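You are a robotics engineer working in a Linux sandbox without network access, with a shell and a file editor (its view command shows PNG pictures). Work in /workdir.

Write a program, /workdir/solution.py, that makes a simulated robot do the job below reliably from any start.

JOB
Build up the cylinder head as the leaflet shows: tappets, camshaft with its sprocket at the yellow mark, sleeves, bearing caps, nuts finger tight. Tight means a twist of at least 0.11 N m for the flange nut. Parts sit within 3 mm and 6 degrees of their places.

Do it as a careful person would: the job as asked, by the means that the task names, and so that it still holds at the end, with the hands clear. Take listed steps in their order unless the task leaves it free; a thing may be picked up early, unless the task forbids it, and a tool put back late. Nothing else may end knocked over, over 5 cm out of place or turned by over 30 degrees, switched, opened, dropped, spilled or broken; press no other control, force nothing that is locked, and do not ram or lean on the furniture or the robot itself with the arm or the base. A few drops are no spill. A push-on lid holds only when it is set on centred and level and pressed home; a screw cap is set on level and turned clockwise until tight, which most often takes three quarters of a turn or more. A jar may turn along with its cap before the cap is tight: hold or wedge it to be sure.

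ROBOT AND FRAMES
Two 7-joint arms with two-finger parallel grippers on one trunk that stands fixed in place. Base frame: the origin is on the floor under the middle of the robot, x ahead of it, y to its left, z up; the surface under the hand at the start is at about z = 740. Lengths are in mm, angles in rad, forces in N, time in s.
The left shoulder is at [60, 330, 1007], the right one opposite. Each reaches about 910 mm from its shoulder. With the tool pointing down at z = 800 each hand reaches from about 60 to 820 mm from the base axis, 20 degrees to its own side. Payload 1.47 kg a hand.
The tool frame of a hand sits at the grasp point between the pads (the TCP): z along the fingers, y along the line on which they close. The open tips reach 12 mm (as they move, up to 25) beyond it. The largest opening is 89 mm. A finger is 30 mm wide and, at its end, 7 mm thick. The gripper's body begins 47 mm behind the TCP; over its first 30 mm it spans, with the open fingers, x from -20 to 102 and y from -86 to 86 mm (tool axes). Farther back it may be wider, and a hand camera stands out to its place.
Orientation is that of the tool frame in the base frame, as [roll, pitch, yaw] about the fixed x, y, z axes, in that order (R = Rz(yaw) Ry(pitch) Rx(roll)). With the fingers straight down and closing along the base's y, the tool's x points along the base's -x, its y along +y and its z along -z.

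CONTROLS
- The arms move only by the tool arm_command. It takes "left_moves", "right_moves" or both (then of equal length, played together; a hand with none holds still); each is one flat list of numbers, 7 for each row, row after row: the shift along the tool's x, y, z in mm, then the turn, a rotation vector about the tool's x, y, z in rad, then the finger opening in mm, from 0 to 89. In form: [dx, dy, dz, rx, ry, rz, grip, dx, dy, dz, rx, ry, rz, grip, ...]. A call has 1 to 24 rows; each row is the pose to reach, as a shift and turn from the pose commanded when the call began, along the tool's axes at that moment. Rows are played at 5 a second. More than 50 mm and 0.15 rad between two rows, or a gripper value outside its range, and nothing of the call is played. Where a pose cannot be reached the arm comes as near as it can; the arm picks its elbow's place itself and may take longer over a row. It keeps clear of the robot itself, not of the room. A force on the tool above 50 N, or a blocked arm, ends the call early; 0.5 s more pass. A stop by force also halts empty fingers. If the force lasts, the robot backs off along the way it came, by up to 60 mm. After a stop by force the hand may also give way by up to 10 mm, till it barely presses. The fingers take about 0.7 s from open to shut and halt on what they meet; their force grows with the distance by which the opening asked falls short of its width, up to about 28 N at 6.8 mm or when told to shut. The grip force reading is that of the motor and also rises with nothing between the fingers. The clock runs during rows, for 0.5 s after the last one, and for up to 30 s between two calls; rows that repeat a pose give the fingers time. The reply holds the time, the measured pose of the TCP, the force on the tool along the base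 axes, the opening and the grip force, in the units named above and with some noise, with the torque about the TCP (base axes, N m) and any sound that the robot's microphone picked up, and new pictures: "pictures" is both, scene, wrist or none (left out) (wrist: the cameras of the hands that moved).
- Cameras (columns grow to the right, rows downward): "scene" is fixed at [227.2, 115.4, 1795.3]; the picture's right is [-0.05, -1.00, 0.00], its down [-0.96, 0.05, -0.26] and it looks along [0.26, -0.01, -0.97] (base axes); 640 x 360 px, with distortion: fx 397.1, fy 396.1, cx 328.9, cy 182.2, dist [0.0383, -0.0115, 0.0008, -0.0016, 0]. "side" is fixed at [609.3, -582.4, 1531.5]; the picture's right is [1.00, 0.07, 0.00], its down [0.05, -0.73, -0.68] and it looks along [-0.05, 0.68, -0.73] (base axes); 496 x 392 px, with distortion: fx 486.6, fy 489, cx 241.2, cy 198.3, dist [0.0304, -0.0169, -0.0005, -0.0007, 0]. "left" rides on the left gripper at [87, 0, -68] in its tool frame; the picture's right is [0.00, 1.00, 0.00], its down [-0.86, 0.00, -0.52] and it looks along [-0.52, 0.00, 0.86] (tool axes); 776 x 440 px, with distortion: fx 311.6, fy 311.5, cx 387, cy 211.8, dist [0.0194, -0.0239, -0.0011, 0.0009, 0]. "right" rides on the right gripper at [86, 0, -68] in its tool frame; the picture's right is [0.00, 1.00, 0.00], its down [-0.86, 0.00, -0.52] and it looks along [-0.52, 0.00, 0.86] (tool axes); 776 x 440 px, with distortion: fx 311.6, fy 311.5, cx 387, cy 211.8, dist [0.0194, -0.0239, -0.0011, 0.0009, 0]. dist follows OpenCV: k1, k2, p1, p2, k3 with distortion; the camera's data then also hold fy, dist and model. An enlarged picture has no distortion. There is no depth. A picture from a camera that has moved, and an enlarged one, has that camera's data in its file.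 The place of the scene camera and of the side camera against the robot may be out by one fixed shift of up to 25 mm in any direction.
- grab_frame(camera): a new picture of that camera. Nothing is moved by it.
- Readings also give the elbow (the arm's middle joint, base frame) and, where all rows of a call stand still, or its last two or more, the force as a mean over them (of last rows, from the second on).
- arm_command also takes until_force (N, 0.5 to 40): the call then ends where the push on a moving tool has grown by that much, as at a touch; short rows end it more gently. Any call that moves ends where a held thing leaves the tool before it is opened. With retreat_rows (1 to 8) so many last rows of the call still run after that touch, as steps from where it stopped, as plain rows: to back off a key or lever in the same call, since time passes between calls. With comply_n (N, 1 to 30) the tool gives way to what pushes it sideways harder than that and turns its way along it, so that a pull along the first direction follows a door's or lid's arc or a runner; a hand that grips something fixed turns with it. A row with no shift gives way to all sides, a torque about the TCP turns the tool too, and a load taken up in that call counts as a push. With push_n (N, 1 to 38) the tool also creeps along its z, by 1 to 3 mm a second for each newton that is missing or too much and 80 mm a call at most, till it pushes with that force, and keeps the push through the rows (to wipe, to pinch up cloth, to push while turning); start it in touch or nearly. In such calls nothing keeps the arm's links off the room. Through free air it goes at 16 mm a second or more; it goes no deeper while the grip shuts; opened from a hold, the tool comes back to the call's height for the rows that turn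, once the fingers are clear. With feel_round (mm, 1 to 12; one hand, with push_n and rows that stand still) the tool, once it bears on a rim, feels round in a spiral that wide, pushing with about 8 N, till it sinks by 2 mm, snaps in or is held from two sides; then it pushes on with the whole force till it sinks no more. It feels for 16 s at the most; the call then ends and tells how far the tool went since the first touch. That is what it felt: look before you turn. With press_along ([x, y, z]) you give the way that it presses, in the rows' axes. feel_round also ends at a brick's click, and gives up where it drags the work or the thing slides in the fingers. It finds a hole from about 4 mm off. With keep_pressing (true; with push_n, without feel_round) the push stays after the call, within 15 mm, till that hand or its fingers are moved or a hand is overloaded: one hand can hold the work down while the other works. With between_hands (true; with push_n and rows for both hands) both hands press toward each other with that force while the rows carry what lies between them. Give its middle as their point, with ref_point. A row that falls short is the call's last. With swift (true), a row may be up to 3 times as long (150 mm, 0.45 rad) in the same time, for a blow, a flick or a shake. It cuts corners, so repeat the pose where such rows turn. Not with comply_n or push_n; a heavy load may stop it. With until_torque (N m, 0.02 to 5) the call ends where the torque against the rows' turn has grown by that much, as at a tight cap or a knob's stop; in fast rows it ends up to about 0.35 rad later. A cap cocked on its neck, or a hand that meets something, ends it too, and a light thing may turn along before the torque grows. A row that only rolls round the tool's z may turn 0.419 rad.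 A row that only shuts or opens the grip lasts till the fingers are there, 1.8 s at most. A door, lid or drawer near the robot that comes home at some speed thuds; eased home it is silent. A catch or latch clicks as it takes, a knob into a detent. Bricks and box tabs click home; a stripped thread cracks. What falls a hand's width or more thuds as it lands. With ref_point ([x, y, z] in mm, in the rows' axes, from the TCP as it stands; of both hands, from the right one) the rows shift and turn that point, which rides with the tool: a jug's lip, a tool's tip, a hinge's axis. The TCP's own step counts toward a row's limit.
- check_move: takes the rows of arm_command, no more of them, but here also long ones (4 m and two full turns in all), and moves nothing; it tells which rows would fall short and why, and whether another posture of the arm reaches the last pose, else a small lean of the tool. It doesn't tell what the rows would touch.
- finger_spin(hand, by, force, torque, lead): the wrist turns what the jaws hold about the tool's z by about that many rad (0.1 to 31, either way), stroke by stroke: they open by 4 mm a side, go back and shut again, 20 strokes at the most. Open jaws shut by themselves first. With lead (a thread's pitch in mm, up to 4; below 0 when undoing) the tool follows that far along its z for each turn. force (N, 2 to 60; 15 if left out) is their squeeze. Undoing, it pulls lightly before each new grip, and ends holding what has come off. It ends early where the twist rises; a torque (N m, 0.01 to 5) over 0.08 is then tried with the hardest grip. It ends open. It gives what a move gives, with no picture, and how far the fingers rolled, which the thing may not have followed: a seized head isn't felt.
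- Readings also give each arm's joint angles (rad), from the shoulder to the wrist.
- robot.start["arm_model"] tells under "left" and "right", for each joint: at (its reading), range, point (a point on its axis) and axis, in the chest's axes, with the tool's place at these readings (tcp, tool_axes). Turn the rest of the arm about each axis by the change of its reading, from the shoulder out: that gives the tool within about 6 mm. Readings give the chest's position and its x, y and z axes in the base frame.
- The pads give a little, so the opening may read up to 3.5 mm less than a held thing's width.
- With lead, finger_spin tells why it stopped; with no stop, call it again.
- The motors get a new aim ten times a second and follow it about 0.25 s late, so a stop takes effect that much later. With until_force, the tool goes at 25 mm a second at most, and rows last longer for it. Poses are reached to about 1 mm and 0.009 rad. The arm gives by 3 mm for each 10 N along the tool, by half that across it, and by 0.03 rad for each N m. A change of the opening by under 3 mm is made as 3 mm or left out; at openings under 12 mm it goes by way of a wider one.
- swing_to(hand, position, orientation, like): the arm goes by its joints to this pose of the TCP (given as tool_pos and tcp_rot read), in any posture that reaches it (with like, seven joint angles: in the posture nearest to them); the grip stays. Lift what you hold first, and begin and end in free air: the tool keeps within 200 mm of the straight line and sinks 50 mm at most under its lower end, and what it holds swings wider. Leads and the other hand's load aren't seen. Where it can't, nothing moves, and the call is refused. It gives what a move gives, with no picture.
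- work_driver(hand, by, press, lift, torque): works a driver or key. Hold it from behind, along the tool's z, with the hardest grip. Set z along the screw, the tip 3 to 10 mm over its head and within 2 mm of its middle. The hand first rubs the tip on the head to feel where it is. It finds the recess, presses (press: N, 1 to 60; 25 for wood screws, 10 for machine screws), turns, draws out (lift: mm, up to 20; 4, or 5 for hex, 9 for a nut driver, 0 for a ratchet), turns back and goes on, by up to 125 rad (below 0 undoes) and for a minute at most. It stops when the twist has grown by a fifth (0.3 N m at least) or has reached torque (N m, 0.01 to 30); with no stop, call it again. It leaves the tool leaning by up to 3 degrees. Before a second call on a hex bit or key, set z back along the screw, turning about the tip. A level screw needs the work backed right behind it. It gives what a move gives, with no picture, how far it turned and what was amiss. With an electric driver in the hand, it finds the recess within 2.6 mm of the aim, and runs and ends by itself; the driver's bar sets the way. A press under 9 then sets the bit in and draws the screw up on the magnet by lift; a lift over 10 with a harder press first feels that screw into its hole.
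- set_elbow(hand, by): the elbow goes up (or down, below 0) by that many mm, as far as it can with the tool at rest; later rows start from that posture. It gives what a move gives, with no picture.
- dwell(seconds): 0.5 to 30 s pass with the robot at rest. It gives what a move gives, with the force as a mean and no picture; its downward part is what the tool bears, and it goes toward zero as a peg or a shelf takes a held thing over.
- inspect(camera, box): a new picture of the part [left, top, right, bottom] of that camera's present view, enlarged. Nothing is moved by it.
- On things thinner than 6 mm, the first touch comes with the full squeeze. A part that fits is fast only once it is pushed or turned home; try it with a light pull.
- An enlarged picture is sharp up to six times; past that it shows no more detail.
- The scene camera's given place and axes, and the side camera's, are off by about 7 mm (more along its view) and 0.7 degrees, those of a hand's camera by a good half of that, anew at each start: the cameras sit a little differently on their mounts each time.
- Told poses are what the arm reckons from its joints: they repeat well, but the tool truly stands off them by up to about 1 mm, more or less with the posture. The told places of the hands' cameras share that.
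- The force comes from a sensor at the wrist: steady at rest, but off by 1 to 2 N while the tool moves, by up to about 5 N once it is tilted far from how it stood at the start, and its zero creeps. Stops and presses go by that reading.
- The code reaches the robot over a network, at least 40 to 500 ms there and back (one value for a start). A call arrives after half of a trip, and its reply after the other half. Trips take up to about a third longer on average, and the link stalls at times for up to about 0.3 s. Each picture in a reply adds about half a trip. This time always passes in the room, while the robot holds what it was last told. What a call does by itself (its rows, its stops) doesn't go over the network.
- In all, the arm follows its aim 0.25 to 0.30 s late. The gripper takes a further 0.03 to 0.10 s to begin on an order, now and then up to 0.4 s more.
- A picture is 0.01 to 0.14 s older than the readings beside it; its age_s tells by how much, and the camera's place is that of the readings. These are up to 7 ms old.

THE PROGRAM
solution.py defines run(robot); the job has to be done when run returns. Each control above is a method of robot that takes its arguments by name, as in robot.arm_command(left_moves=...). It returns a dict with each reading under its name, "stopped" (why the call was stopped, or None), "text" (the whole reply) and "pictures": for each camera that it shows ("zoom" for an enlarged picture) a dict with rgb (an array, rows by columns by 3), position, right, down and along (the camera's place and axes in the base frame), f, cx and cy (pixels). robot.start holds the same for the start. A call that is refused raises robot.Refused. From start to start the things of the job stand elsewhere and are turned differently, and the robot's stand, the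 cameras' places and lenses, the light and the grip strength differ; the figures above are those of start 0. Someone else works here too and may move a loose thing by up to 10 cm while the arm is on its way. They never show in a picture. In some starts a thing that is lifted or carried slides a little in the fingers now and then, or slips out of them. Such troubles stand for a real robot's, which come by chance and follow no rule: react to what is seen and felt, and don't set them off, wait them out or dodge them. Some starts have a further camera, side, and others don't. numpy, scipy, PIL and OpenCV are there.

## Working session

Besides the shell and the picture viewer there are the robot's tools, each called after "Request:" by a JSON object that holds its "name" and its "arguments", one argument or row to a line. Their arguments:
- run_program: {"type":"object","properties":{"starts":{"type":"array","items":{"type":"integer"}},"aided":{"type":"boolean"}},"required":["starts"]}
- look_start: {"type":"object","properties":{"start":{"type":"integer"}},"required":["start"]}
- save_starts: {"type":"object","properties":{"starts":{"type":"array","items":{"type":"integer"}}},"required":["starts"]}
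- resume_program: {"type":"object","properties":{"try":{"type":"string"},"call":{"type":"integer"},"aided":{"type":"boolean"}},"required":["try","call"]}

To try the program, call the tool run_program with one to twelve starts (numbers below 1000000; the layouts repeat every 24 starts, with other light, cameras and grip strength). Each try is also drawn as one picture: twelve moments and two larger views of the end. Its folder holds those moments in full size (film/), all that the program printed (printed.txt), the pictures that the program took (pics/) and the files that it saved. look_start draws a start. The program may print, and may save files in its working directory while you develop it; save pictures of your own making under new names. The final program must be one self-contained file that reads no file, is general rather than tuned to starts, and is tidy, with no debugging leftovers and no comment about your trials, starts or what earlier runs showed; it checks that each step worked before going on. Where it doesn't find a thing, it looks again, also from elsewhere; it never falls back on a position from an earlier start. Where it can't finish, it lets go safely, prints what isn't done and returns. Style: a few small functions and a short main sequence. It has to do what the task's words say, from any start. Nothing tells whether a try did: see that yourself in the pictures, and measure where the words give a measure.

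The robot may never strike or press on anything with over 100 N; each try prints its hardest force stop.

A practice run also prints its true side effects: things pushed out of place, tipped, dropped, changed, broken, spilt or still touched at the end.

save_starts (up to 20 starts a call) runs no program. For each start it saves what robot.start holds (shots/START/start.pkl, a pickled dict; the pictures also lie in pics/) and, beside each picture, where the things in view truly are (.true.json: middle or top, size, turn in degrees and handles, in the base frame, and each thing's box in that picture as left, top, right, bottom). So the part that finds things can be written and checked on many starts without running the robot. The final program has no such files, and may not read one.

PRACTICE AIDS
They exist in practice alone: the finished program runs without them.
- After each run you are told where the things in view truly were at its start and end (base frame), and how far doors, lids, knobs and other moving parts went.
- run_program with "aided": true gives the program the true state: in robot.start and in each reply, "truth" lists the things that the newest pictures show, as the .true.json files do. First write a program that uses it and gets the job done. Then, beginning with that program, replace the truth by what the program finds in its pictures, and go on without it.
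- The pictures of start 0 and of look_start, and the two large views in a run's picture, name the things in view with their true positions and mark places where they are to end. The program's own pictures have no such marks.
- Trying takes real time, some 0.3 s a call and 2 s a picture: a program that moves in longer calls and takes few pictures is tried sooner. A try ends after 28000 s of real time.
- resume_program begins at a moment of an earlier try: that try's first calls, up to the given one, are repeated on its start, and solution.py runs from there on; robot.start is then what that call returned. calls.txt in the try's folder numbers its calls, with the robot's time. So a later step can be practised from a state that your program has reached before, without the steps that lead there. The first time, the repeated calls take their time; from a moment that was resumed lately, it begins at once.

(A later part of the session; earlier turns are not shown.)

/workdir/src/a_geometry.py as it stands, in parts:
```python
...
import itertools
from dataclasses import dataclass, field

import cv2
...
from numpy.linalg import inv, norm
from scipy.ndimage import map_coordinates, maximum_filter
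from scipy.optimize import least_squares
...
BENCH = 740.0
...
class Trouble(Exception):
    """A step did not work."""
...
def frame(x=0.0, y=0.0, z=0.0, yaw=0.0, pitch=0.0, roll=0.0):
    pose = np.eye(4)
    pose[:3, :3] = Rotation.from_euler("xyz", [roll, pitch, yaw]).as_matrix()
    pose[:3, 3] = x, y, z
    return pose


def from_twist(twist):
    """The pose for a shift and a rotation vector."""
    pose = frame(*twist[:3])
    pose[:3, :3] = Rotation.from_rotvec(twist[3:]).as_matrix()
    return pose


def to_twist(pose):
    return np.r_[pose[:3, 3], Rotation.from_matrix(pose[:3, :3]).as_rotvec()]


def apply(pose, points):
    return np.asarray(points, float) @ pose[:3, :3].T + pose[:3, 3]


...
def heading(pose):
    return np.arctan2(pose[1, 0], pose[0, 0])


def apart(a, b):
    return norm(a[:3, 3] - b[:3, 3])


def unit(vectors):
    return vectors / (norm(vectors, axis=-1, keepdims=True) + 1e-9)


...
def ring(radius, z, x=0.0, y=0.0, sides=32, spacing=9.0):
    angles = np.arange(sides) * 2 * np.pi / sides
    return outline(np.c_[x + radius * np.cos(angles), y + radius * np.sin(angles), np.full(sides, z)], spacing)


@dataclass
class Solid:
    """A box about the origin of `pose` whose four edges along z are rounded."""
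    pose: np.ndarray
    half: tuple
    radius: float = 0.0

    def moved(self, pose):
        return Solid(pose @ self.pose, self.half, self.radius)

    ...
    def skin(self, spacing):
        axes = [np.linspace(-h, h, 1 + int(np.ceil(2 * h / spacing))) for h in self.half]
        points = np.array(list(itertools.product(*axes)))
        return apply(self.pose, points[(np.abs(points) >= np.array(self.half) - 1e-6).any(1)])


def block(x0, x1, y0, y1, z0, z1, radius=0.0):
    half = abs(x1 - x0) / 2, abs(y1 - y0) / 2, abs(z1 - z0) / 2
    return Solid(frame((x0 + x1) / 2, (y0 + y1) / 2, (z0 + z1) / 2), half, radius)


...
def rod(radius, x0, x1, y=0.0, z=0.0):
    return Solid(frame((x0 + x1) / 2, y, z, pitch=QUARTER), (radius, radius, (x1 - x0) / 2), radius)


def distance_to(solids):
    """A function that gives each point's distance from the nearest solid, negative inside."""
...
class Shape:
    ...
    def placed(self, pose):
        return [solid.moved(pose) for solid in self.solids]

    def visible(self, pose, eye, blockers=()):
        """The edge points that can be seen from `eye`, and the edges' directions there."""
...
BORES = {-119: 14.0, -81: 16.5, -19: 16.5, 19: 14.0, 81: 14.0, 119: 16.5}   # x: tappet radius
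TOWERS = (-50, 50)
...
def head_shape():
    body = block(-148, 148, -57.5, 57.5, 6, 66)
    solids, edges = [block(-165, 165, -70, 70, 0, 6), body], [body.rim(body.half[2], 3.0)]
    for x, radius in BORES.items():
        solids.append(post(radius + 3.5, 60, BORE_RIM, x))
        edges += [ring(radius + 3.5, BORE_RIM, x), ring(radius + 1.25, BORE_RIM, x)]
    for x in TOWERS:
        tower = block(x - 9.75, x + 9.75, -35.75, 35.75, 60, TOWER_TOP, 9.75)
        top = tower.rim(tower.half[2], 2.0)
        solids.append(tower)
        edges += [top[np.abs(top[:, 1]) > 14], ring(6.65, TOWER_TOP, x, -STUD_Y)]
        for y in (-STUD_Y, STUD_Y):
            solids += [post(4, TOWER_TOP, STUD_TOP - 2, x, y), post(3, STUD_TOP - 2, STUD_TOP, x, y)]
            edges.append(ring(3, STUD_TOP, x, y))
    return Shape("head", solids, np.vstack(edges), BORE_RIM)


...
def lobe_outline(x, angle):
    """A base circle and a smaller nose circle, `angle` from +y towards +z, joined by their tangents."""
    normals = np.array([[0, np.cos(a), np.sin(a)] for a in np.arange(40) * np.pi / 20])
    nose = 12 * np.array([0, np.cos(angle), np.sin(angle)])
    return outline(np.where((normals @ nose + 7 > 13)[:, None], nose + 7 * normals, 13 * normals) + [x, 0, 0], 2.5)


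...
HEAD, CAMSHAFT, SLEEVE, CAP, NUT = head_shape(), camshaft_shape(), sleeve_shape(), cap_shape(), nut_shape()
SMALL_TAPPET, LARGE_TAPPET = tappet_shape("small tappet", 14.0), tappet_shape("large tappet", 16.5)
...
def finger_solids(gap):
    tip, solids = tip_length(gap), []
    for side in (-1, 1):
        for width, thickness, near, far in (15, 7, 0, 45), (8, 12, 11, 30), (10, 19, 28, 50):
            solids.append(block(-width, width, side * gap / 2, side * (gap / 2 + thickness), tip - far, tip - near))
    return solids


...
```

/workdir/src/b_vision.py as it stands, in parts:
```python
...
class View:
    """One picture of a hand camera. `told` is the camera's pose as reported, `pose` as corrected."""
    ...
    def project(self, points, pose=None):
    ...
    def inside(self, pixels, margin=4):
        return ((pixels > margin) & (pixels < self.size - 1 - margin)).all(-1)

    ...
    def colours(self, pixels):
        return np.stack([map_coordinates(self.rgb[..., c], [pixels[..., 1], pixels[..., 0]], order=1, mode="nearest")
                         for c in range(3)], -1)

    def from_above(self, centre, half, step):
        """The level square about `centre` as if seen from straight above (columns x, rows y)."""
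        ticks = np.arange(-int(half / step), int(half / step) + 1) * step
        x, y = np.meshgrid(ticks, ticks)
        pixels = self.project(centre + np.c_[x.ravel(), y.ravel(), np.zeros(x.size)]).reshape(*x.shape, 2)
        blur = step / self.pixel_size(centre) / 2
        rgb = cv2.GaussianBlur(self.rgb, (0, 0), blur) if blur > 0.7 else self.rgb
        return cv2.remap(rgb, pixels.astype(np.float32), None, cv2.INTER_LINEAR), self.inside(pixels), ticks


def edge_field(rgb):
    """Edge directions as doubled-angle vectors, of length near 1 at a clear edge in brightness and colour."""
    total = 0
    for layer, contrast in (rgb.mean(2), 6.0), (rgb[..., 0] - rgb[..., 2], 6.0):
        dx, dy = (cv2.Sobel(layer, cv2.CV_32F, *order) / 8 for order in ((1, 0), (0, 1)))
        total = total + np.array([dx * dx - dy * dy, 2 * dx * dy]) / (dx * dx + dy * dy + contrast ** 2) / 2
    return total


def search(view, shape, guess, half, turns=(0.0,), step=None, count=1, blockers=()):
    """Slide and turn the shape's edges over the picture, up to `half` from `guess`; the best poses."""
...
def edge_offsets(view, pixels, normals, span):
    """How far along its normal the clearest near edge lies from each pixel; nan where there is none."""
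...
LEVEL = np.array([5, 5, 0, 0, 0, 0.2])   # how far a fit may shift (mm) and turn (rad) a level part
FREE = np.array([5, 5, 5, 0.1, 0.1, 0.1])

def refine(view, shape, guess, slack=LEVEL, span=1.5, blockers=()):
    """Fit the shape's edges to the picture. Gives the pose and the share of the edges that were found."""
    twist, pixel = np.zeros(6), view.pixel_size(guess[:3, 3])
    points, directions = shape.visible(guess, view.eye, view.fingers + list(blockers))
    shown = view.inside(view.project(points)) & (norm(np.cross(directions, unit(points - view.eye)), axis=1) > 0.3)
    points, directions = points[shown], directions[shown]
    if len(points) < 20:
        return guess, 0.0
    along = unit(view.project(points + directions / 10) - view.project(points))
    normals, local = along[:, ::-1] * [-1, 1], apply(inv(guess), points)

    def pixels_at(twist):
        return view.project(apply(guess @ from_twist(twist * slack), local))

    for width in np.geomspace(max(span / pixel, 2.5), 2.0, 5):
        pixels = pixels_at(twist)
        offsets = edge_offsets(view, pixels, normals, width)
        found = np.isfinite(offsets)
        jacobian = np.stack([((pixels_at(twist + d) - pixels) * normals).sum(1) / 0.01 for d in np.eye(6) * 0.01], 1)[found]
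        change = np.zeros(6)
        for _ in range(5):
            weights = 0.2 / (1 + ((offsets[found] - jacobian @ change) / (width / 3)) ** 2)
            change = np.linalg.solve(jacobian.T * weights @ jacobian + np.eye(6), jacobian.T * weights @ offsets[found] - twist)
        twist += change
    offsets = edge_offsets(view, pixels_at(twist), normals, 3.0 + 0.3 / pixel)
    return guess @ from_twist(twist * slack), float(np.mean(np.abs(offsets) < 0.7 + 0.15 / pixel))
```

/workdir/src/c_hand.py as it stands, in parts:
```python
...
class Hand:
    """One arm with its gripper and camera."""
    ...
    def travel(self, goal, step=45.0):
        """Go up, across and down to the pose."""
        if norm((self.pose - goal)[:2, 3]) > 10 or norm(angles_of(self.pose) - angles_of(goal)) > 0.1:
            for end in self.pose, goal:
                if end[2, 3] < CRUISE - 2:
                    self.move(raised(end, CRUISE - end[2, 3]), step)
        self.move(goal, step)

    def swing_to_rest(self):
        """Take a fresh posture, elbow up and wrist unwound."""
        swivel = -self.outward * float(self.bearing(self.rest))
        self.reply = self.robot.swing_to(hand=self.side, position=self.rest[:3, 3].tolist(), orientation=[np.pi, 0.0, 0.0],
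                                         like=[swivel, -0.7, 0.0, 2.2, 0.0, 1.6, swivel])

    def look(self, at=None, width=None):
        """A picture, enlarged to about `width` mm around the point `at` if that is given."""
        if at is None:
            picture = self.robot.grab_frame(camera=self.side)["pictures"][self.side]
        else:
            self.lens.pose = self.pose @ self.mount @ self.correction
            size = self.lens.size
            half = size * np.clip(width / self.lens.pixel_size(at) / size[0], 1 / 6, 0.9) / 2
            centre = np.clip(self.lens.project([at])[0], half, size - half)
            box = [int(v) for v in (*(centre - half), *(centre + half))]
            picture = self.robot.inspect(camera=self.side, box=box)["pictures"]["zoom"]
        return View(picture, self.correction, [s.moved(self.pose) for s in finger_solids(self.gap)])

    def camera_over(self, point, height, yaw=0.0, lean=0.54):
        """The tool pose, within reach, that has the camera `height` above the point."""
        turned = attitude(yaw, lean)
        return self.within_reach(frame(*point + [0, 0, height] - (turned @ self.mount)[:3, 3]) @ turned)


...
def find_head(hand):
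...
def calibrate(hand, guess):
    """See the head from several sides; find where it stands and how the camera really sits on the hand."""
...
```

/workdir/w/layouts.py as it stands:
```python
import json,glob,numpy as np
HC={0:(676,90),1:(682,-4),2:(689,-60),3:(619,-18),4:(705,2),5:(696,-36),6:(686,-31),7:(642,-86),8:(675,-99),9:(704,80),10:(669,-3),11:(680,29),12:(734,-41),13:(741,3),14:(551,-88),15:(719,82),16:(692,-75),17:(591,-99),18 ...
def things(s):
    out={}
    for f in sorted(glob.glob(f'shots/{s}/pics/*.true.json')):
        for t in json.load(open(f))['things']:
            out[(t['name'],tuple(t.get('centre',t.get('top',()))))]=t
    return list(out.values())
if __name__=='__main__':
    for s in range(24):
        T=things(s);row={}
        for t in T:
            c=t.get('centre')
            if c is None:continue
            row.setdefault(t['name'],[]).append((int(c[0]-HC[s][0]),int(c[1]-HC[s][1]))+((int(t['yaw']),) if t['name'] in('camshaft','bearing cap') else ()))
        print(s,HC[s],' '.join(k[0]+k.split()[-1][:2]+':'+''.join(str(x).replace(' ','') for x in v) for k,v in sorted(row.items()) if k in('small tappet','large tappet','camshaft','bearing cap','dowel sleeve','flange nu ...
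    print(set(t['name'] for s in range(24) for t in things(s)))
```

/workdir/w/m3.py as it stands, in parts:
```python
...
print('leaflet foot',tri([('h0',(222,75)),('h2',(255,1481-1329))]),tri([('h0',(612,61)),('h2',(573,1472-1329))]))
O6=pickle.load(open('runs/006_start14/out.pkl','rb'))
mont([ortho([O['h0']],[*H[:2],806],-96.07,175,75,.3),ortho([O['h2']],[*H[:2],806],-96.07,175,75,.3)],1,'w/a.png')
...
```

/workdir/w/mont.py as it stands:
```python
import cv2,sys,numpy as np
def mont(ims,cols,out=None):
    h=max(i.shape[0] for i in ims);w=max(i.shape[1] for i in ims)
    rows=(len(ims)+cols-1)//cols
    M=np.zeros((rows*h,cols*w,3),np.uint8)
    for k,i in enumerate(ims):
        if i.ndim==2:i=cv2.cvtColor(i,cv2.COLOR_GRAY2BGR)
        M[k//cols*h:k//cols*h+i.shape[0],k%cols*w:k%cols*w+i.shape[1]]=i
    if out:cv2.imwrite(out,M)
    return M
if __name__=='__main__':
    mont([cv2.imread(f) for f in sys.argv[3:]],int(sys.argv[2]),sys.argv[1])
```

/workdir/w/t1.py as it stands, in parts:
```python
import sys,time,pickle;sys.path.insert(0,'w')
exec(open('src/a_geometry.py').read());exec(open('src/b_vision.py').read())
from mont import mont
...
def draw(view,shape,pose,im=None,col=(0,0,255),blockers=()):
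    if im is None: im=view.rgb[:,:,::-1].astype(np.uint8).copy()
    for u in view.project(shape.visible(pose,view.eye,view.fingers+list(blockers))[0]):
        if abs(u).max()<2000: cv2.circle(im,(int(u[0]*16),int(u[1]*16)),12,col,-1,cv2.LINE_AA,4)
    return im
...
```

```bash
cd /workdir && python3 - <<'E'
s=open('src/a_geometry.py').read()
s=s.replace("block(-165, 165, -70, 70, 0, 6)","block(-171, 171, -72, 72, 0, 6)")
s=s.replace("from scipy.ndimage import map_coordinates, maximum_filter","from scipy.ndimage import find_objects, label, map_coordinates, maximum_filter")
s=s.replace("from dataclasses import dataclass, field","from dataclasses import dataclass, field\nfrom functools import lru_cache")
s=s.replace('''@dataclass
class Shape:
    """What a part looks like: its body, its sharp edges and the height of its main face."""
    name: str
    solids: list
    edges: np.ndarray
    face: float
    cylinders: list = field(default_factory=list)
''','''@dataclass(eq=False)
class Shape:
    """What a part looks like: its body, its sharp edges and the height of its main face."""
    name: str
    solids: list
    edges: np.ndarray
    face: float
    cylinders: list = field(default_factory=list)
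''')
open('src/a_geometry.py','w').write(s)
s=open('src/b_vision.py').read()
s=s.replace('''def refine(view, shape, guess, slack=LEVEL, span=1.5, blockers=()):
    """Fit the shape's edges to the picture. Gives the pose and the share of the edges that were found."""
''','''def refine(view, shape, guess, slack=LEVEL, span=1.5, blockers=(), axes=None):
    """Fit the shape's edges to the picture, with `slack` along and about `axes` (its own if left out).

    Gives the pose and the share of the edges that were found."""
    axes = guess if axes is None else axes
''')
s=s.replace("apply(inv(guess), points)\n\n    def pixels_at(twist):\n        return view.project(apply(guess @ from_twist(twist * slack), local))","apply(inv(axes), points)\n\n    def pixels_at(twist):\n        return view.project(apply(axes @ from_twist(twist * slack), local))")
s=s.replace("    return guess @ from_twist(twist * slack), float(","    return axes @ from_twist(twist * slack) @ inv(axes) @ guess, float(")
s=s.replace('''        return cv2.remap(rgb, pixels.astype(np.float32), None, cv2.INTER_LINEAR), self.inside(pixels), ticks
''','''        return cv2.remap(rgb, pixels.astype(np.float32), None, cv2.INTER_LINEAR), self.inside(pixels), ticks

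    def covered(self, solids, centre, ticks, margin=0):
        """Which cells of such a square the solids hide."""
        step, mask = ticks[1] - ticks[0], np.zeros((len(ticks),) * 2, np.uint8)
        for solid in solids:
            rays = solid.skin(1000) - self.eye
            points = self.eye + rays * (centre[2] - self.eye[2]) / np.minimum(rays[:, 2:], -5)
            cells = np.round(((points - centre)[:, :2] - ticks[0]) / step).astype(np.int32)
            cv2.fillConvexPoly(mask, cv2.convexHull(cells), 1)
        return cv2.dilate(mask, np.ones((1 + 2 * int(margin / step),) * 2, np.uint8)) > 0
''')
open('src/b_vision.py','w').write(s)
E
cat > src/d_parts.py <<'E'

# ---------------------------------------------------------------- finding the loose parts

LOOKS = {CAP: np.radians(np.arange(0, 360, 6)), NUT: np.radians([0, 15, 30, 45]),
         SMALL_TAPPET: [0.0], LARGE_TAPPET: [0.0], SLEEVE: [0.0]}   # the turns in which a part looks different
LOOKOUTS = [(-140, -230), (140, -230), (-240, 0), (240, 0), (0, -300), (300, -160), (-300, -160), (100, 120), (-100, 120)]
CAMSHAFT_REST = [block(-75, 75, -28, 28, -34, -26)] + [block(x - 8, x + 8, -28, 28, -34, 0) for x in TOWERS]


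@dataclass(eq=False)
class Part:
    shape: Shape
    pose: np.ndarray

    @property
    def solids(self):
        return self.shape.placed(self.pose)

    @property
    def top(self):
        return apply(self.pose, [0, 0, self.shape.face])


class Cell:
    """The two hands and all that is known about the bench. Mounted parts are in the head's frame."""

    def __init__(self, robot):
        self.hands = [Hand(robot, side) for side in ("left", "right")]
        self.head, self.loose, self.mounted, self.rest = None, [], [], []

    def built(self, head):
        return [solid for part in self.mounted for solid in part.shape.placed(head @ part.pose)]

    def solids(self, without=None):
        loose = [solid for part in self.loose if part is not without for solid in part.solids]
        return HEAD.placed(self.head) + self.built(self.head) + self.rest + loose

    def clear_for(self, hand):
        for other in self.hands:
            if other is not hand:
                other.park()
        return hand


def unlike_wood(rgb, valid):
    """Which cells differ from the bench top around them."""
    warmth = np.log((rgb[..., 0] + 5) / (rgb[..., 2] + 5))
    warm = valid & (warmth > 0.2)
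    usual = np.median(warmth[warm])
    wood = (valid & (abs(warmth - usual) < 0.55 * usual) & (rgb[..., 0] > 0.5 * np.median(rgb[warm, 0]))).astype(np.float32)
    ground = cv2.GaussianBlur(rgb * wood[..., None], (0, 0), 10) / (cv2.GaussianBlur(wood, (0, 0), 10)[..., None] + 1e-6)
    ratio = np.log((rgb + 10) / (ground + 10))
    return valid & ((abs(ratio).max(2) > 0.5) | (abs(ratio[..., 0] - ratio[..., 2]) > 0.55 * usual))


def is_brass(view, pose):
    wall = apply(pose, np.vstack([ring(5.2, z)[:, :3] for z in (11, 16)]))
    red, _, blue = view.colours(view.project(wall)).T + 5
    return np.median(red / blue) > 1.6


def locate(view, shape, guess, play, turns=(0.0,), count=1):
    """Fits of a part that stands near `guess`, as (pose, score), the best first."""
    fits = [refine(view, shape, pose) for pose in search(view, shape, guess, play, turns, count=count, blockers=view.fingers)]
    if shape is CAP:
        fits += [refine(view, shape, pose @ frame(yaw=np.pi)) for pose, _ in fits]
    return sorted(fits, key=lambda fit: -fit[1])


def identify(hand, cell, point, size):
    """Enlarge a spot on the bench and note the parts that stand there."""
    view, fits = hand.look(point, 2 * size + 70), []
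    for shape, turns in LOOKS.items():
        if shape is not CAP or size > 50:
            fits += [(score, Part(shape, pose)) for pose, score in locate(view, shape, frame(*point[:2], BENCH), size / 2 + 8, turns, 2)
                     if score > 0.5 and (shape not in (NUT, SLEEVE) or is_brass(view, pose) == (shape is SLEEVE))]
    for _, part in sorted(fits, key=lambda fit: -fit[0]):
        if distance_to(cell.solids())(np.array([part.pose[:3, 3] + [0, 0, 5]]))[0] > 5:
            cell.loose.append(part)


def take_stock(hand, cell, half=300):
    """Forget the parts that have gone from under the camera, and add those that are new there."""
    view = hand.look()
    centre = np.r_[view.eye[:2], BENCH + 10]
    rgb, valid, ticks = view.from_above(centre, half, 1.5)
    valid &= ~view.covered(view.fingers + HEAD.placed(cell.head) + cell.built(cell.head), centre, ticks, 4)
    odd = unlike_wood(rgb, valid)
    for part in list(cell.loose):
        place = view.covered(part.solids, centre, ticks)
        if place.sum() > 50 and valid[place].mean() > 0.9 and odd[place].mean() < 0.1 and apart(part.pose, frame(*centre)) < half - 40:
            cell.loose.remove(part)
    odd &= ~view.covered(cell.solids(), centre, ticks, 6)
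    blobs, _ = label(cv2.morphologyEx(odd.astype(np.uint8), cv2.MORPH_CLOSE, None))
    for number, (rows, columns) in enumerate(find_objects(blobs), 1):
        size = 1.5 * max(rows.stop - rows.start, columns.stop - columns.start)
        if size < 120 and (blobs[rows, columns] == number).sum() > 15:
            identify(hand, cell, centre + [ticks[columns].mean(), ticks[rows].mean(), 0], size)


def find_camshaft(hand, cell):
    view = hand.look()
    guess = frame(*view.eye[:2], BENCH + 34, heading(cell.head))
    for pose in search(view, CAMSHAFT, guess, 220, np.radians(np.arange(0, 360, 3)), 2.0, 2, view.fingers):
        near = hand.look(pose[:3, 3], 380)
        for pose, score in locate(near, CAMSHAFT, pose, 25, np.radians([-2, -1, 0, 1, 2])):
            if score > 0.4:
                cell.loose.append(Part(CAMSHAFT, pose))
                cell.rest = [solid.moved(pose) for solid in CAMSHAFT_REST]
                return


def survey(cell, x, y):
    """Look straight down on this place, given in the head's frame."""
    hand = cell.clear_for(cell.hands[int(x > 0)])
    hand.travel(hand.camera_over(apply(cell.head, [x, y, 0]), 340))
    if not any(part.shape is CAMSHAFT for part in cell.loose + cell.mounted):
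        find_camshaft(hand, cell)
    take_stock(hand, cell)


def candidates(cell, shape):
    """The loose parts of this shape; where none is known, look from one place after another."""
    for lookout in LOOKOUTS + [None]:
        parts = [part for part in cell.loose if part.shape is shape]
        if parts:
            return parts
        if lookout:
            survey(cell, *lookout)
    raise Trouble(f"no {shape.name} was found")
E
python3 - <<'E'
s=open('/workdir/src/c_hand.py').read()
s=s.replace('''    def look(self, at=None, width=None):''','''    def park(self):
        if apart(self.pose, self.rest) > 10:
            self.travel(self.rest)
            self.swing_to_rest()

    def look(self, at=None, width=None):''')
open('/workdir/src/c_hand.py','w').write(s)
E
cat > src/dbg_survey.py <<'E'

import pickle,time
np.set_printoptions(precision=2,suppress=True,linewidth=170)
KEEP=[]
_look=Hand.look
_vi=View.__init__
def vi(self,picture,correction,fingers=()):
    _vi(self,picture,correction,fingers);self.picture=picture;self.correction=correction
View.__init__=vi
def look(self,at=None,width=None):
    v=_look(self,at,width);KEEP.append(dict(pic=v.picture,corr=v.correction,pose=self.pose,gap=self.gap,at=at,width=width,side=self.side));return v
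Hand.look=look
def run(robot):
    t=time.time();cell=Cell(robot)
    for h in cell.hands:h.swing_to_rest()
    guess=find_head(cell.hands[1])
    for h in cell.hands[::-1]:
        calibrate(cell.clear_for(h),guess);print(h.side,'HEAD',h.head[:3,3],np.degrees(heading(h.head)).round(2),to_twist(h.correction)*[1,1,1,300,300,300])
    cell.head=cell.hands[0].head;del KEEP[:];print('t',time.time()-t)
    for k in(0,2,1,3):survey(cell,*LOOKOUTS[k])
    print('t',time.time()-t,len(KEEP),'pictures',sorted(p.shape.name[:3] for p in cell.loose))
    pickle.dump(dict(pics=KEEP,head=cell.head,loose=[(p.shape.name,p.pose) for p in cell.loose]),open('out.pkl','wb'))
E
cat > build.sh <<'E'
#!/bin/sh
# ./build.sh [debug files...]
cd /workdir && cat src/[a-z]_*.py "$@" > solution.py && python3 -m py_compile solution.py && wc -l solution.py
E
chmod +x build.sh && ./build.sh src/dbg_survey.py
```

```text
732 solution.py
```

Request:
{"name": "run_program", "arguments": {
  "starts": [1,5,12,17],
  "aided": true
}}

```text
start 1: the program ran to its end; ended at 101 s after 73 calls; force stops 0; side effects: none; picture: runs/009_start1/film.png
truly, at the start (base frame, mm): small tappet middle [458.0, 168.0, 754.0], turned -21.0 degrees; large tappet middle [477.0, -54.0, 754.0], turned -102.0 degrees; large tappet middle [510.0, -229.0, 754.0], turned -111.0 degrees; small tappet middle [475.0, 92.0, 754.0], turned -133.0 degrees; small tappet middle [475.0, 16.0, 754.0], turned -159.0 degrees; large tappet middle [451.0, -239.0, 754.0], turned -104.0 degrees; camshaft middle [546.0, -7.0, 774.0], turned -89.0 degrees; dowel sleeve middle [555.0, 260.0, 748.0], turned -161.0 degrees; bearing cap middle [614.0, 304.0, 750.0], turned 85.0 degrees; dowel sleeve middle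 [515.0, 221.0, 748.0], turned -95.0 degrees; bearing cap middle [636.0, 236.0, 750.0], turned 73.0 degrees; flange nut middle [624.0, -197.0, 746.0], turned -157.0 degrees; flange nut middle [745.0, -246.0, 746.0], turned 91.0 degrees; flange nut middle [636.0, -315.0, 746.0], turned -16.0 degrees; flange nut middle [776.0, -197.0, 746.0], turned 158.0 degrees; camshaft rest middle [545.0, 9.0, 757.0], turned -89.0 degrees
truly, at the end (base frame, mm): small tappet middle [458.0, 168.0, 754.0], turned -21.0 degrees; large tappet middle [477.0, -54.0, 754.0], turned -102.0 degrees; large tappet middle [510.0, -229.0, 754.0], turned -111.0 degrees; small tappet middle [475.0, 92.0, 754.0], turned -133.0 degrees; small tappet middle [475.0, 16.0, 754.0], turned -159.0 degrees; large tappet middle [451.0, -239.0, 754.0], turned -104.0 degrees; camshaft middle [546.0, -7.0, 774.0], turned -89.0 degrees; dowel sleeve middle [555.0, 260.0, 748.0], turned -161.0 degrees; bearing cap middle [614.0, 304.0, 750.0], turned 85.0 degrees; dowel sleeve middle [515.0, 221.0, 748.0], turned -95.0 degrees; bearing cap middle [636.0, 236.0, 750.0], turned 73.0 degrees; flange nut middle [624.0, -197.0, 746.0], turned -157.0 degrees; flange nut middle [745.0, -246.0, 746.0], turned 91.0 degrees; flange nut middle [636.0, -315.0, 746.0], turned -16.0 degrees; flange nut middle [776.0, -197.0, 746.0], turned 158.0 degrees; plug boot middle [591.0, -419.0, 749.0], turned -178.0 degrees
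right HEAD [681.75  -4.29 739.65] -87.41 [ 1.35 -2.21  4.67 -3.24 -3.14  0.13]
left HEAD [682.05  -4.05 739.99] -87.54 [-1.56 -3.86  8.34  0.01 -0.78 -2.23]
t 62.792627573013306
t 175.4968912601471 44 pictures ['bea', 'bea', 'cam', 'lar', 'lar', 'lar', 'nut', 'nut', 'nut', 'nut', 'sle', 'sle', 'sma', 'sma', 'sma']

start 5: the program ran to its end; ended at 114 s after 85 calls; force stops 0; side effects: none; picture: runs/009_start5/film.png
truly, at the start (base frame, mm): small tappet middle [617.0, 214.0, 754.0], turned 116.0 degrees; large tappet middle [469.0, -71.0, 754.0], turned -30.0 degrees; large tappet middle [452.0, -162.0, 754.0], turned -70.0 degrees; small tappet middle [478.0, 161.0, 754.0], turned -101.0 degrees; small tappet middle [478.0, 0.0, 754.0], turned 61.0 degrees; large tappet middle [471.0, -252.0, 754.0], turned -144.0 degrees; camshaft middle [571.0, -59.0, 774.0], turned -91.0 degrees; dowel sleeve middle [564.0, 234.0, 748.0], turned 80.0 degrees; bearing cap middle [704.0, 223.0, 750.0], turned -128.0 degrees; dowel sleeve middle [462.0, 100.0, 748.0], turned -120.0 degrees; bearing cap middle [739.0, 160.0, 750.0], turned -82.0 degrees; flange nut middle [642.0, -276.0, 746.0], turned -129.0 degrees; flange nut middle [718.0, -242.0, 746.0], turned -154.0 degrees; flange nut middle [584.0, -252.0, 746.0], turned -43.0 degrees; flange nut middle [670.0, -323.0, 746.0], turned -42.0 degrees
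truly, at the end (base frame, mm): small tappet middle [617.0, 214.0, 754.0], turned 116.0 degrees; large tappet middle [469.0, -71.0, 754.0], turned -30.0 degrees; large tappet middle [452.0, -162.0, 754.0], turned -70.0 degrees; small tappet middle [478.0, 161.0, 754.0], turned -101.0 degrees; small tappet middle [478.0, 0.0, 754.0], turned 61.0 degrees; large tappet middle [471.0, -252.0, 754.0], turned -144.0 degrees; camshaft middle [571.0, -59.0, 774.0], turned -91.0 degrees; dowel sleeve middle [564.0, 234.0, 748.0], turned 80.0 degrees; bearing cap middle [704.0, 223.0, 750.0], turned -128.0 degrees; dowel sleeve middle [462.0, 100.0, 748.0], turned -120.0 degrees; bearing cap middle [739.0, 160.0, 750.0], turned -82.0 degrees; flange nut middle [642.0, -276.0, 746.0], turned -129.0 degrees; flange nut middle [718.0, -242.0, 746.0], turned -154.0 degrees; flange nut middle [584.0, -252.0, 746.0], turned -43.0 degrees; flange nut middle [670.0, -323.0, 746.0], turned -42.0 degrees; plug boot middle [577.0, -443.0, 749.0], turned 179.0 degrees
right HEAD [695.99 -35.59 740.  ] -91.64 [-1.38  1.11  0.11 -1.42 -0.07  1.5 ]
left HEAD [696.19 -36.92 739.58] -91.49 [ 5.11  0.41  7.68 -2.62 -0.85 -2.88]
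t 59.935213565826416
t 191.59885716438293 56 pictures ['bea', 'bea', 'cam', 'lar', 'lar', 'lar', 'nut', 'nut', 'nut', 'nut', 'nut', 'sle', 'sle', 'sma', 'sma', 'sma']

start 12: the program ran to its end; ended at 129 s after 79 calls; force stops 0; side effects: none; picture: runs/009_start12/film.png
truly, at the start (base frame, mm): small tappet middle [550.0, 144.0, 754.0], turned -160.0 degrees; large tappet middle [503.0, -42.0, 754.0], turned -80.0 degrees; large tappet middle [502.0, -116.0, 754.0], turned 156.0 degrees; small tappet middle [636.0, 177.0, 754.0], turned -7.0 degrees; small tappet middle [518.0, 85.0, 754.0], turned 174.0 degrees; large tappet middle [579.0, -294.0, 754.0], turned -103.0 degrees; camshaft middle [615.0, -13.0, 774.0], turned -98.0 degrees; dowel sleeve middle [674.0, 243.0, 748.0], turned 159.0 degrees; bearing cap middle [609.0, 229.0, 750.0], turned -84.0 degrees; dowel sleeve middle [705.0, 224.0, 748.0], turned 84.0 degrees; bearing cap middle [818.0, 204.0, 750.0], turned -149.0 degrees; flange nut middle [530.0, -204.0, 746.0], turned -126.0 degrees; flange nut middle [763.0, -247.0, 746.0], turned 127.0 degrees; flange nut middle [605.0, -225.0, 746.0], turned -35.0 degrees; flange nut middle [668.0, -363.0, 746.0], turned -101.0 degrees; plug boot middle [467.0, -427.0, 749.0], turned 175.0 degrees
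truly, at the end (base frame, mm): small tappet middle [550.0, 144.0, 754.0], turned -160.0 degrees; large tappet middle [503.0, -42.0, 754.0], turned -80.0 degrees; large tappet middle [502.0, -116.0, 754.0], turned 156.0 degrees; small tappet middle [636.0, 177.0, 754.0], turned -7.0 degrees; small tappet middle [518.0, 85.0, 754.0], turned 174.0 degrees; large tappet middle [579.0, -294.0, 754.0], turned -103.0 degrees; camshaft middle [615.0, -13.0, 774.0], turned -98.0 degrees; dowel sleeve middle [674.0, 243.0, 748.0], turned 159.0 degrees; bearing cap middle [609.0, 229.0, 750.0], turned -84.0 degrees; dowel sleeve middle [705.0, 224.0, 748.0], turned 84.0 degrees; bearing cap middle [818.0, 204.0, 750.0], turned -149.0 degrees; flange nut middle [530.0, -204.0, 746.0], turned -126.0 degrees; flange nut middle [763.0, -247.0, 746.0], turned 127.0 degrees; flange nut middle [605.0, -225.0, 746.0], turned -35.0 degrees; flange nut middle [668.0, -363.0, 746.0], turned -101.0 degrees; plug boot middle [595.0, -439.0, 749.0], turned 175.0 degrees
right HEAD [740.48 -38.61 739.99] -94.98 [ 0.36 -2.87  5.98 -2.53  2.03  0.46]
left HEAD [739.8  -39.03 739.64] -95.02 [ 0.25 -1.65 -8.88 -1.18  0.96 -2.28]
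t 68.29533171653748
t 194.36807131767273 50 pictures ['bea', 'bea', 'cam', 'lar', 'lar', 'lar', 'nut', 'nut', 'nut', 'nut', 'sle', 'sle', 'sma', 'sma', 'sma']

start 17: the program ran to its end; ended at 93 s after 69 calls; force stops 0; side effects: none; picture: runs/009_start17/film.png
truly, at the start (base frame, mm): small tappet middle [345.0, 59.0, 754.0], turned -29.0 degrees; large tappet middle [349.0, -143.0, 754.0], turned -14.0 degrees; large tappet middle [340.0, -215.0, 754.0], turned -67.0 degrees; small tappet middle [326.0, -18.0, 754.0], turned -78.0 degrees; small tappet middle [347.0, -88.0, 754.0], turned -95.0 degrees; large tappet middle [501.0, -355.0, 754.0], turned -57.0 degrees; camshaft middle [432.0, -74.0, 774.0], turned -82.0 degrees; dowel sleeve middle [490.0, 197.0, 748.0], turned 136.0 degrees; bearing cap middle [654.0, 136.0, 750.0], turned 106.0 degrees; dowel sleeve middle [516.0, 162.0, 748.0], turned 165.0 degrees; bearing cap middle [556.0, 129.0, 750.0], turned 9.0 degrees; flange nut middle [565.0, -305.0, 746.0], turned 142.0 degrees; flange nut middle [699.0, -180.0, 746.0], turned -157.0 degrees; flange nut middle [610.0, -415.0, 746.0], turned -88.0 degrees; flange nut middle [703.0, -295.0, 746.0], turned -104.0 degrees; camshaft rest middle [429.0, -58.0, 757.0], turned -82.0 degrees
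truly, at the end (base frame, mm): small tappet middle [345.0, 59.0, 754.0], turned -29.0 degrees; large tappet middle [349.0, -143.0, 754.0], turned -14.0 degrees; large tappet middle [340.0, -215.0, 754.0], turned -67.0 degrees; small tappet middle [326.0, -18.0, 754.0], turned -78.0 degrees; small tappet middle [347.0, -88.0, 754.0], turned -95.0 degrees; large tappet middle [501.0, -355.0, 754.0], turned -57.0 degrees; camshaft middle [432.0, -74.0, 774.0], turned -82.0 degrees; dowel sleeve middle [490.0, 197.0, 748.0], turned 136.0 degrees; bearing cap middle [654.0, 136.0, 750.0], turned 106.0 degrees; dowel sleeve middle [516.0, 162.0, 748.0], turned 165.0 degrees; bearing cap middle [556.0, 129.0, 750.0], turned 9.0 degrees; flange nut middle [565.0, -305.0, 746.0], turned 142.0 degrees; flange nut middle [699.0, -180.0, 746.0], turned -157.0 degrees; flange nut middle [610.0, -415.0, 746.0], turned -88.0 degrees; flange nut middle [703.0, -295.0, 746.0], turned -104.0 degrees; plug boot middle [507.0, -513.0, 749.0], turned -177.0 degrees
right HEAD [592.67 -97.7  740.87] -86.08 [-2.01 -4.38  4.25 -1.93 -0.28 -4.37]
left HEAD [593.13 -98.07 740.13] -86.79 [ 4.37 -1.28  1.13 -0.79 -0.68 -3.55]
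t 68.08886814117432
t 165.30378580093384 40 pictures ['bea', 'bea', 'cam', 'lar', 'lar', 'lar', 'nut', 'nut', 'nut', 'nut', 'sle', 'sle', 'sma', 'sma', 'sma']
```

```bash
cd /workdir
cat > w/t5.py <<'E'
exec(open('w/t1.py').read().split("if __name__")[0])
import layouts,glob
SH={s.name:s for s in(SMALL_TAPPET,LARGE_TAPPET,SLEEVE,CAP,NUT,CAMSHAFT)}
def V(k):return View(k['pic'],k['corr'],[s.moved(k['pose']) for s in finger_solids(k['gap'])])
if __name__=='__main__':
  ims=[]
  for r in(1,5,12,17):
    O=pickle.load(open(f'runs/009_start{r}/out.pkl','rb'));T=layouts.things(r);row=[]
    for n,p in O['loose']:
        c=apply(p,[15.5,0,0]) if n=='camshaft' else p[:3,3]
        t=min((t for t in T if n in t['name'] and 'rest' not in t['name']),key=lambda t:norm(np.array(t['centre'][:2])-c[:2]))
        dy=np.degrees(heading(p))-t['yaw']
        row.append(f"{n[:3]}{(c[:2]-t['centre'][:2]).round(1)}"+(f"{(dy+180)%360-180:.0f}" if n in('camshaft','bearing cap') else f"{(dy+30)%60-30:.0f}" if n=='nut' else ''))
        if n=='camshaft' or norm(c[:2]-t['centre'][:2])>5:
            k=min((k for k in O['pics'] if k['at'] is not None and (k['width']==380)==(n=='camshaft')),key=lambda k:norm(k['at'][:2]-p[:2,3]));ims.append(draw(V(k),SH[n],p))
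    print(r,' '.join(row))
    print([(int(k['width']),*(k['at']-O['head'][:3,3])[:2].astype(int).tolist()) for k in O['pics'] if k['at'] is not None])
  mont(ims,2,'w/a.png')
E
python3 w/t5.py
```

```text
1 cam[0.5 1.1]0 lar[0.5 0.6] sma[-0.2  0.3] sma[0.4 0.3] sma[-0.1 -0.3] sle[-0.1  0.3] bea[0.7 0.1]0 sle[-0.2 -0.1] bea[-0.5 -0. ]-0 nut[-0.3  1.4]-30 lar[-0.6  0. ] nut[-0.8  0.2]-30 nut[-0.2  0.2]30 lar[-0.3  0.2] nut[-0.4  0.1]-30
[(380, -133, 8), (169, -203, -52), (154, -207, 20), (136, -206, 96), (97, -152, 112), (85, -431, 124), (136, -223, 173), (103, -167, 225), (187, -46, 242), (97, -77, 241), (106, -127, 263), (97, -193, 347), (94, -233, 365), (217, -70, 310), (103, -234, 388), (181, 167, 514), (286, -389, -400), (214, -218, -415), (223, -181, -413), (229, -138, -411), (232, -92, -411), (115, -48, -306), (103, -455, -304), (154, -232, -235), (139, -169, -227), (112, -61, -191), (187, -149, -104), (298, -313, 82), (157, -363, 68), (109, -225, 134), (136, -172, -525), (256, -138, -495), (226, -47, -503), (274, 209, -491), (106, -217, -387), (103, 61, -241), (160, -177, -223), (103, 92, -193), (100, -129, -161)]
5 cam[ 0.2 -0.8]0 lar[-0.3 -0.4] lar[ 0.5 -0.5] sma[ 0.4 -0.3] sle[ 0.3 -0.7] sma[ 0.4 -1.3] sma[ 0.2 -1. ] sle[ 1.3 -1.2] nut[174. 335.]4 bea[ 0.8 -0.5]0 bea[ 1.1 -0.4]0 nut[ 0.9 -0.7]-30 nut[ 0.1 -1.2]-30 nut[ 0.6 -0.2]-30 lar[1.6 0.6] nut[1.3 0.3]-30
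[(380, -123, -12), (97, -456, -156), (190, -244, -126), (127, -145, -134), (181, -363, -63), (172, -227, -35), (154, -219, 38), (277, -411, 88), (253, -336, 114), (115, -139, 88), (118, -133, 126), (85, -234, 136), (85, -430, 144), (136, -217, 198), (151, -75, 252), (106, -130, 269), (124, -24, 275), (88, 201, -8), (85, 188, 13), (109, -125, 135), (226, 177, 176), (202, 46, 196), (190, 9, 261), (181, -31, 500), (94, -64, 524), (211, -248, -397), (211, -209, -397), (208, -167, -397), (208, -120, -397), (301, -419, -253), (109, -30, -283), (109, -56, -237), (136, -223, -219), (106, -113, -212), (103, -146, -146), (127, -141, -112), (91, -226, 3), (112, -216, 160), (136, -165, -523), (259, -122, -492), (235, -80, -498), (241, 187, -497), (157, -239, -384), (130, -206, -379), (100, -164, -370), (154, -224, -212), (97, 22, -204), (133, -139, -194), (121, -110, -188), (106, -239, -160), (124, -105, -140)]
12 cam[0.  1.6]-0 lar[0.4 1.3] lar[0.3 1.6] sma[0.2 1. ] sma[0.4 0.7] sma[0.4 0. ] sle[0.1 0.3] bea[0.6 1.2]-0 sle[0. 1.] bea[0.6 1. ]-0 nut[1.5 0.6]-29 lar[1.3 1. ] nut[1.3 1. ]-30 nut[1.3 0.4]30 nut[1.2 1. ]29
[(380, -120, 39), (100, -457, -137), (184, -238, -76), (100, -160, -91), (106, -154, -58), (103, -362, -54), (172, -237, -1), (136, -221, 127), (139, -124, 144), (121, -115, 179), (133, -189, 186), (145, -100, 217), (109, -34, 263), (223, -127, 273), (109, -66, 282), (94, -188, 354), (151, -226, 369), (103, -184, 397), (88, 154, 3), (109, -103, 186), (202, 81, 244), (223, -271, -382), (214, -232, -385), (205, -190, -387), (202, -143, -388), (190, -35, -391), (112, -73, -319), (139, -154, -260), (115, -164, -243), (103, -134, -182), (100, -208, -163), (106, -151, -49), (112, -222, 88), (103, -191, 146), (127, -195, -524), (259, -153, -491), (241, -111, -495), (247, 164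, -494), (103, -180, -468), (151, -231, -371), (106, -186, -364), (94, -138, -363), (100, 23, -207), (208, -135, -157), (94, -183, -6)]
17 cam[0.8 0.4]0 lar[1.  0.1] lar[ 1.4 -0.4] sma[ 1.5 -0.5] sma[ 1.3 -0.7] sma[ 0.5 -0.9] sle[ 0.7 -0.6] bea[ 1.6 -0.6]0 sle[ 0.7 -0.5] bea[ 1.7 -0.1]0 nut[ 3.9 -0.3]-30 lar[ 2.2 -1.1] nut[1.7 0.1]-28 nut[2.4 2. ]-29 nut[1.3 2.9]-28
[(380, -159, 37), (232, -434, -147), (298, -311, -120), (184, -253, -119), (166, -369, -72), (172, -243, -45), (148, -245, 9), (139, -266, 81), (130, -247, 158), (226, -37, 228), (112, -76, 258), (112, -102, 293), (100, -240, 362), (256, -276, 399), (136, -410, 410), (97, -163, 137), (214, 65, 234), (262, -264, -369), (139, -210, -400), (148, -172, -398), (154, -129, -396), (160, -82, -395), (247, 70, -384), (112, 18, -312), (160, -89, -260), (121, -337, -265), (103, -28, -203), (106, 103, -192), (100, 106, -78), (100, -279, -39), (91, -281, -10), (139, -321, 171), (217, -38, -501), (88, -159, -164), (214, 164, 27)]
```

View /workdir/w/a.png

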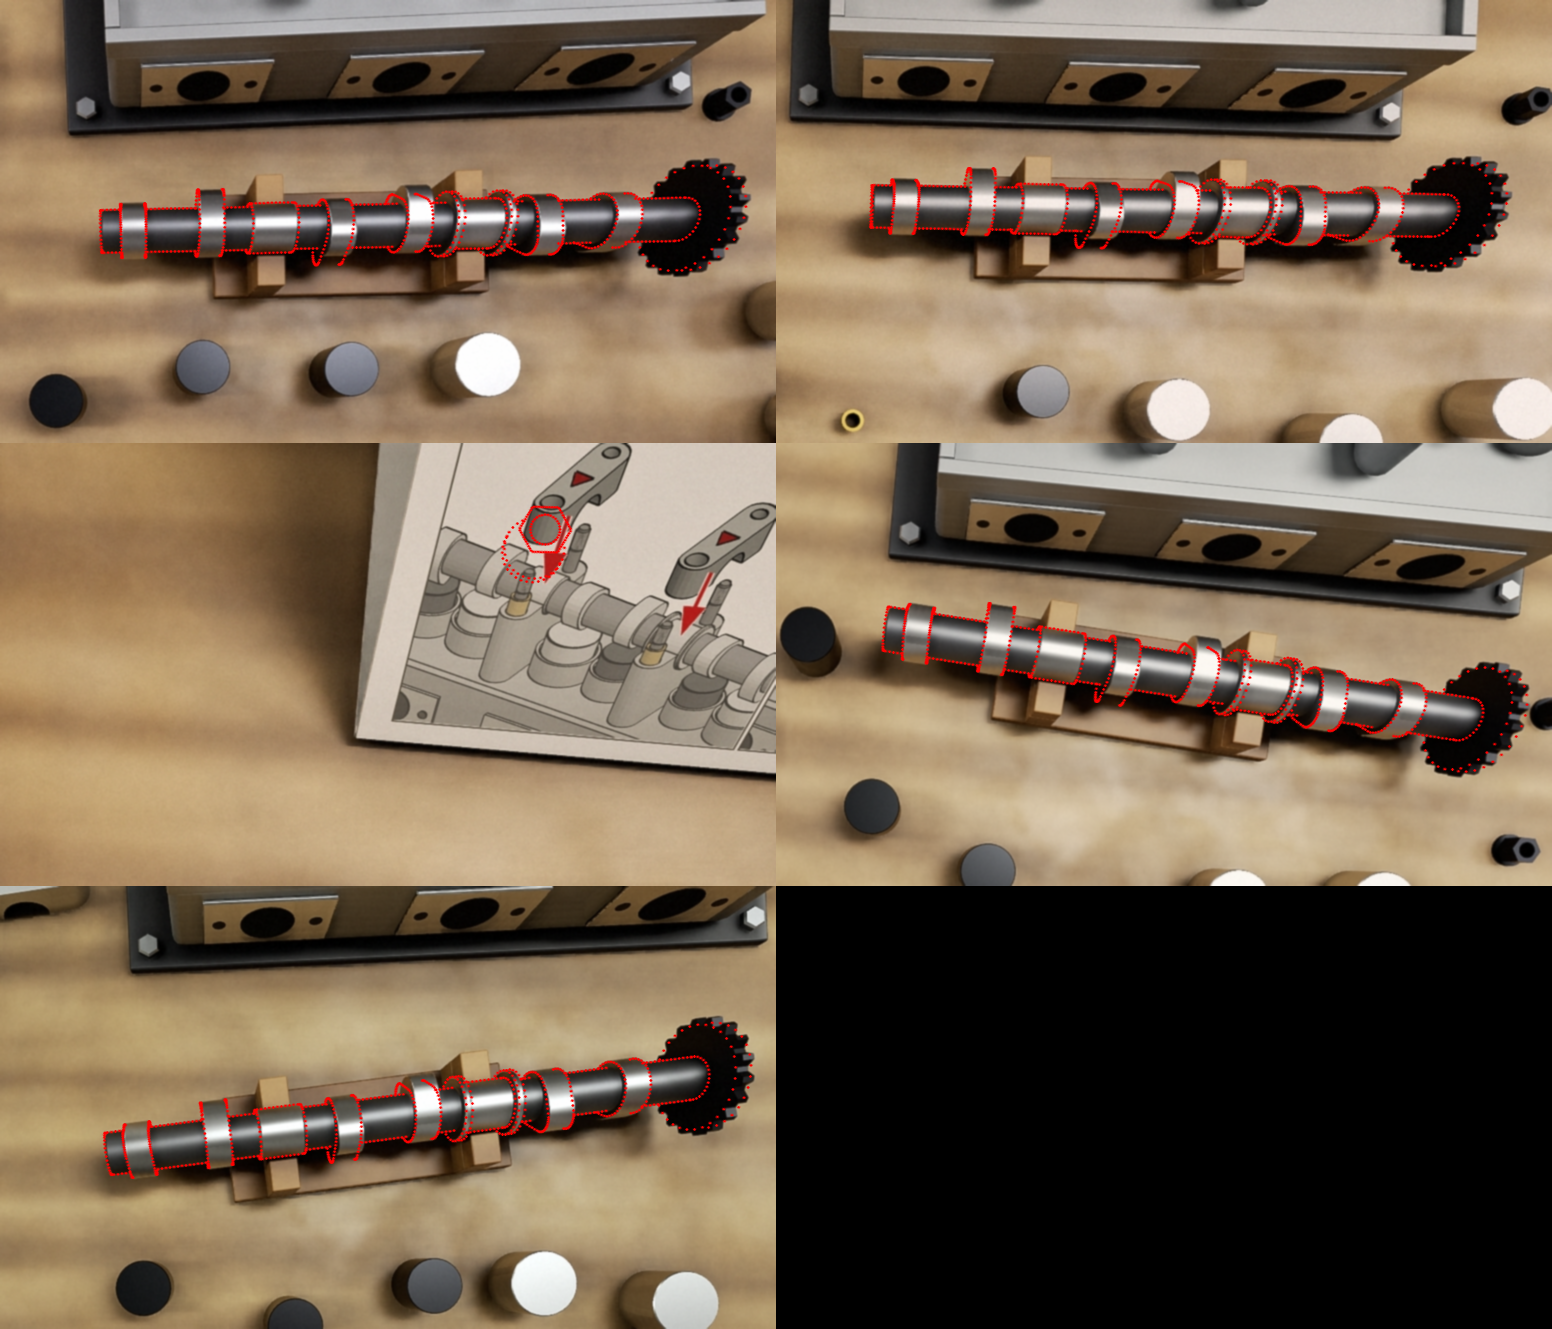

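```bash
cd /workdir && cat > w/t6.py <<'E'
exec(open('w/t5.py').read().split("if __name__=='__main__':\n  ims")[0])
views=[]
for r in(1,5,12,17):
    O=pickle.load(open(f'runs/009_start{r}/out.pkl','rb'));p=[p for n,p in O['loose'] if n=='camshaft'][0]
    for k in O['pics']:
        if k['at'] is not None and abs(apply(inv(p),k['at'])[1])<45 and abs(apply(inv(p),k['at'])[0])<170:
            v=V(k);q,s=refine(v,CAMSHAFT,p,FREE*[1,1,.2,0,0,.2],3)
            if s>.4:views.append((v,q))
print(len(views))
O=pickle.load(open('runs/006_start14/out.pkl','rb'));print([k for k in O])
for x in BORES:
    sc=[]
    for a in range(0,360,10):
        an=np.radians(a);sol=[rod(10.3,-135,155),rod(13,x-6,x+6),rod(7,x-6,x+6,12*np.cos(an),12*np.sin(an))]
        e=np.vstack([lobe_outline(x-6,an),lobe_outline(x+6,an)]);sh=Shape('l',sol,e,0);tot=0
        for v,q in views:
            P,D=sh.visible(q,v.eye,v.fingers);px=v.project(P);ok=v.inside(px);P,D,px=P[ok],D[ok],px[ok]
            if len(P)<5:continue
            al=unit(v.project(P+D/10)-px);off=edge_offsets(v,px,al[:,::-1]*[-1,1],3);tot+=np.sum(abs(off)<1.2)-0.5*len(P)
        sc.append(tot)
    o=np.argsort(sc)[::-1][:5];print(x,[(int(i*10),int(sc[i])) for i in o])
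E
python3 w/t6.py
```

```text
20
['right', 'h0', 'h0_0', 'h0_1', 'h0_2', 'h1', 'h1_0', 'h1_1', 'h1_2', 'h2', 'h2_0', 'h2_1', 'h2_2', 'h3', 'h3_0', 'h3_1', 'h3_2', 'c0', 'c0_0', 'c0_1', 'c0_2', 'c1', 'c1_0', 'c1_1', 'c1_2', 'n', 'n_0', 'n_1', 'left', 'b0', 'b0_0', 's0_0', 'b1', 'b1_0', 's1_0', 'b2', 'b2_0', 's2_0', 'g0', 'g0_0', 'g0l', 'g1', 'g1_0', 'g2', 'g2_0', 'g3', 'g3_0', 'g3l']
-119 [(90, 135), (100, 134), (110, 130), (270, 128), (260, 120)]
-81 [(10, 140), (30, 136), (20, 134), (0, 119), (40, 112)]
-19 [(130, 79), (140, 78), (120, 58), (110, 30), (150, 18)]
19 [(30, 94), (20, 72), (40, 42), (300, 36), (310, 34)]
81 [(140, 74), (150, 68), (130, -41), (160, -54), (300, -71)]
119 [(270, 115), (240, 109), (290, 107), (280, 107), (300, 106)]
```

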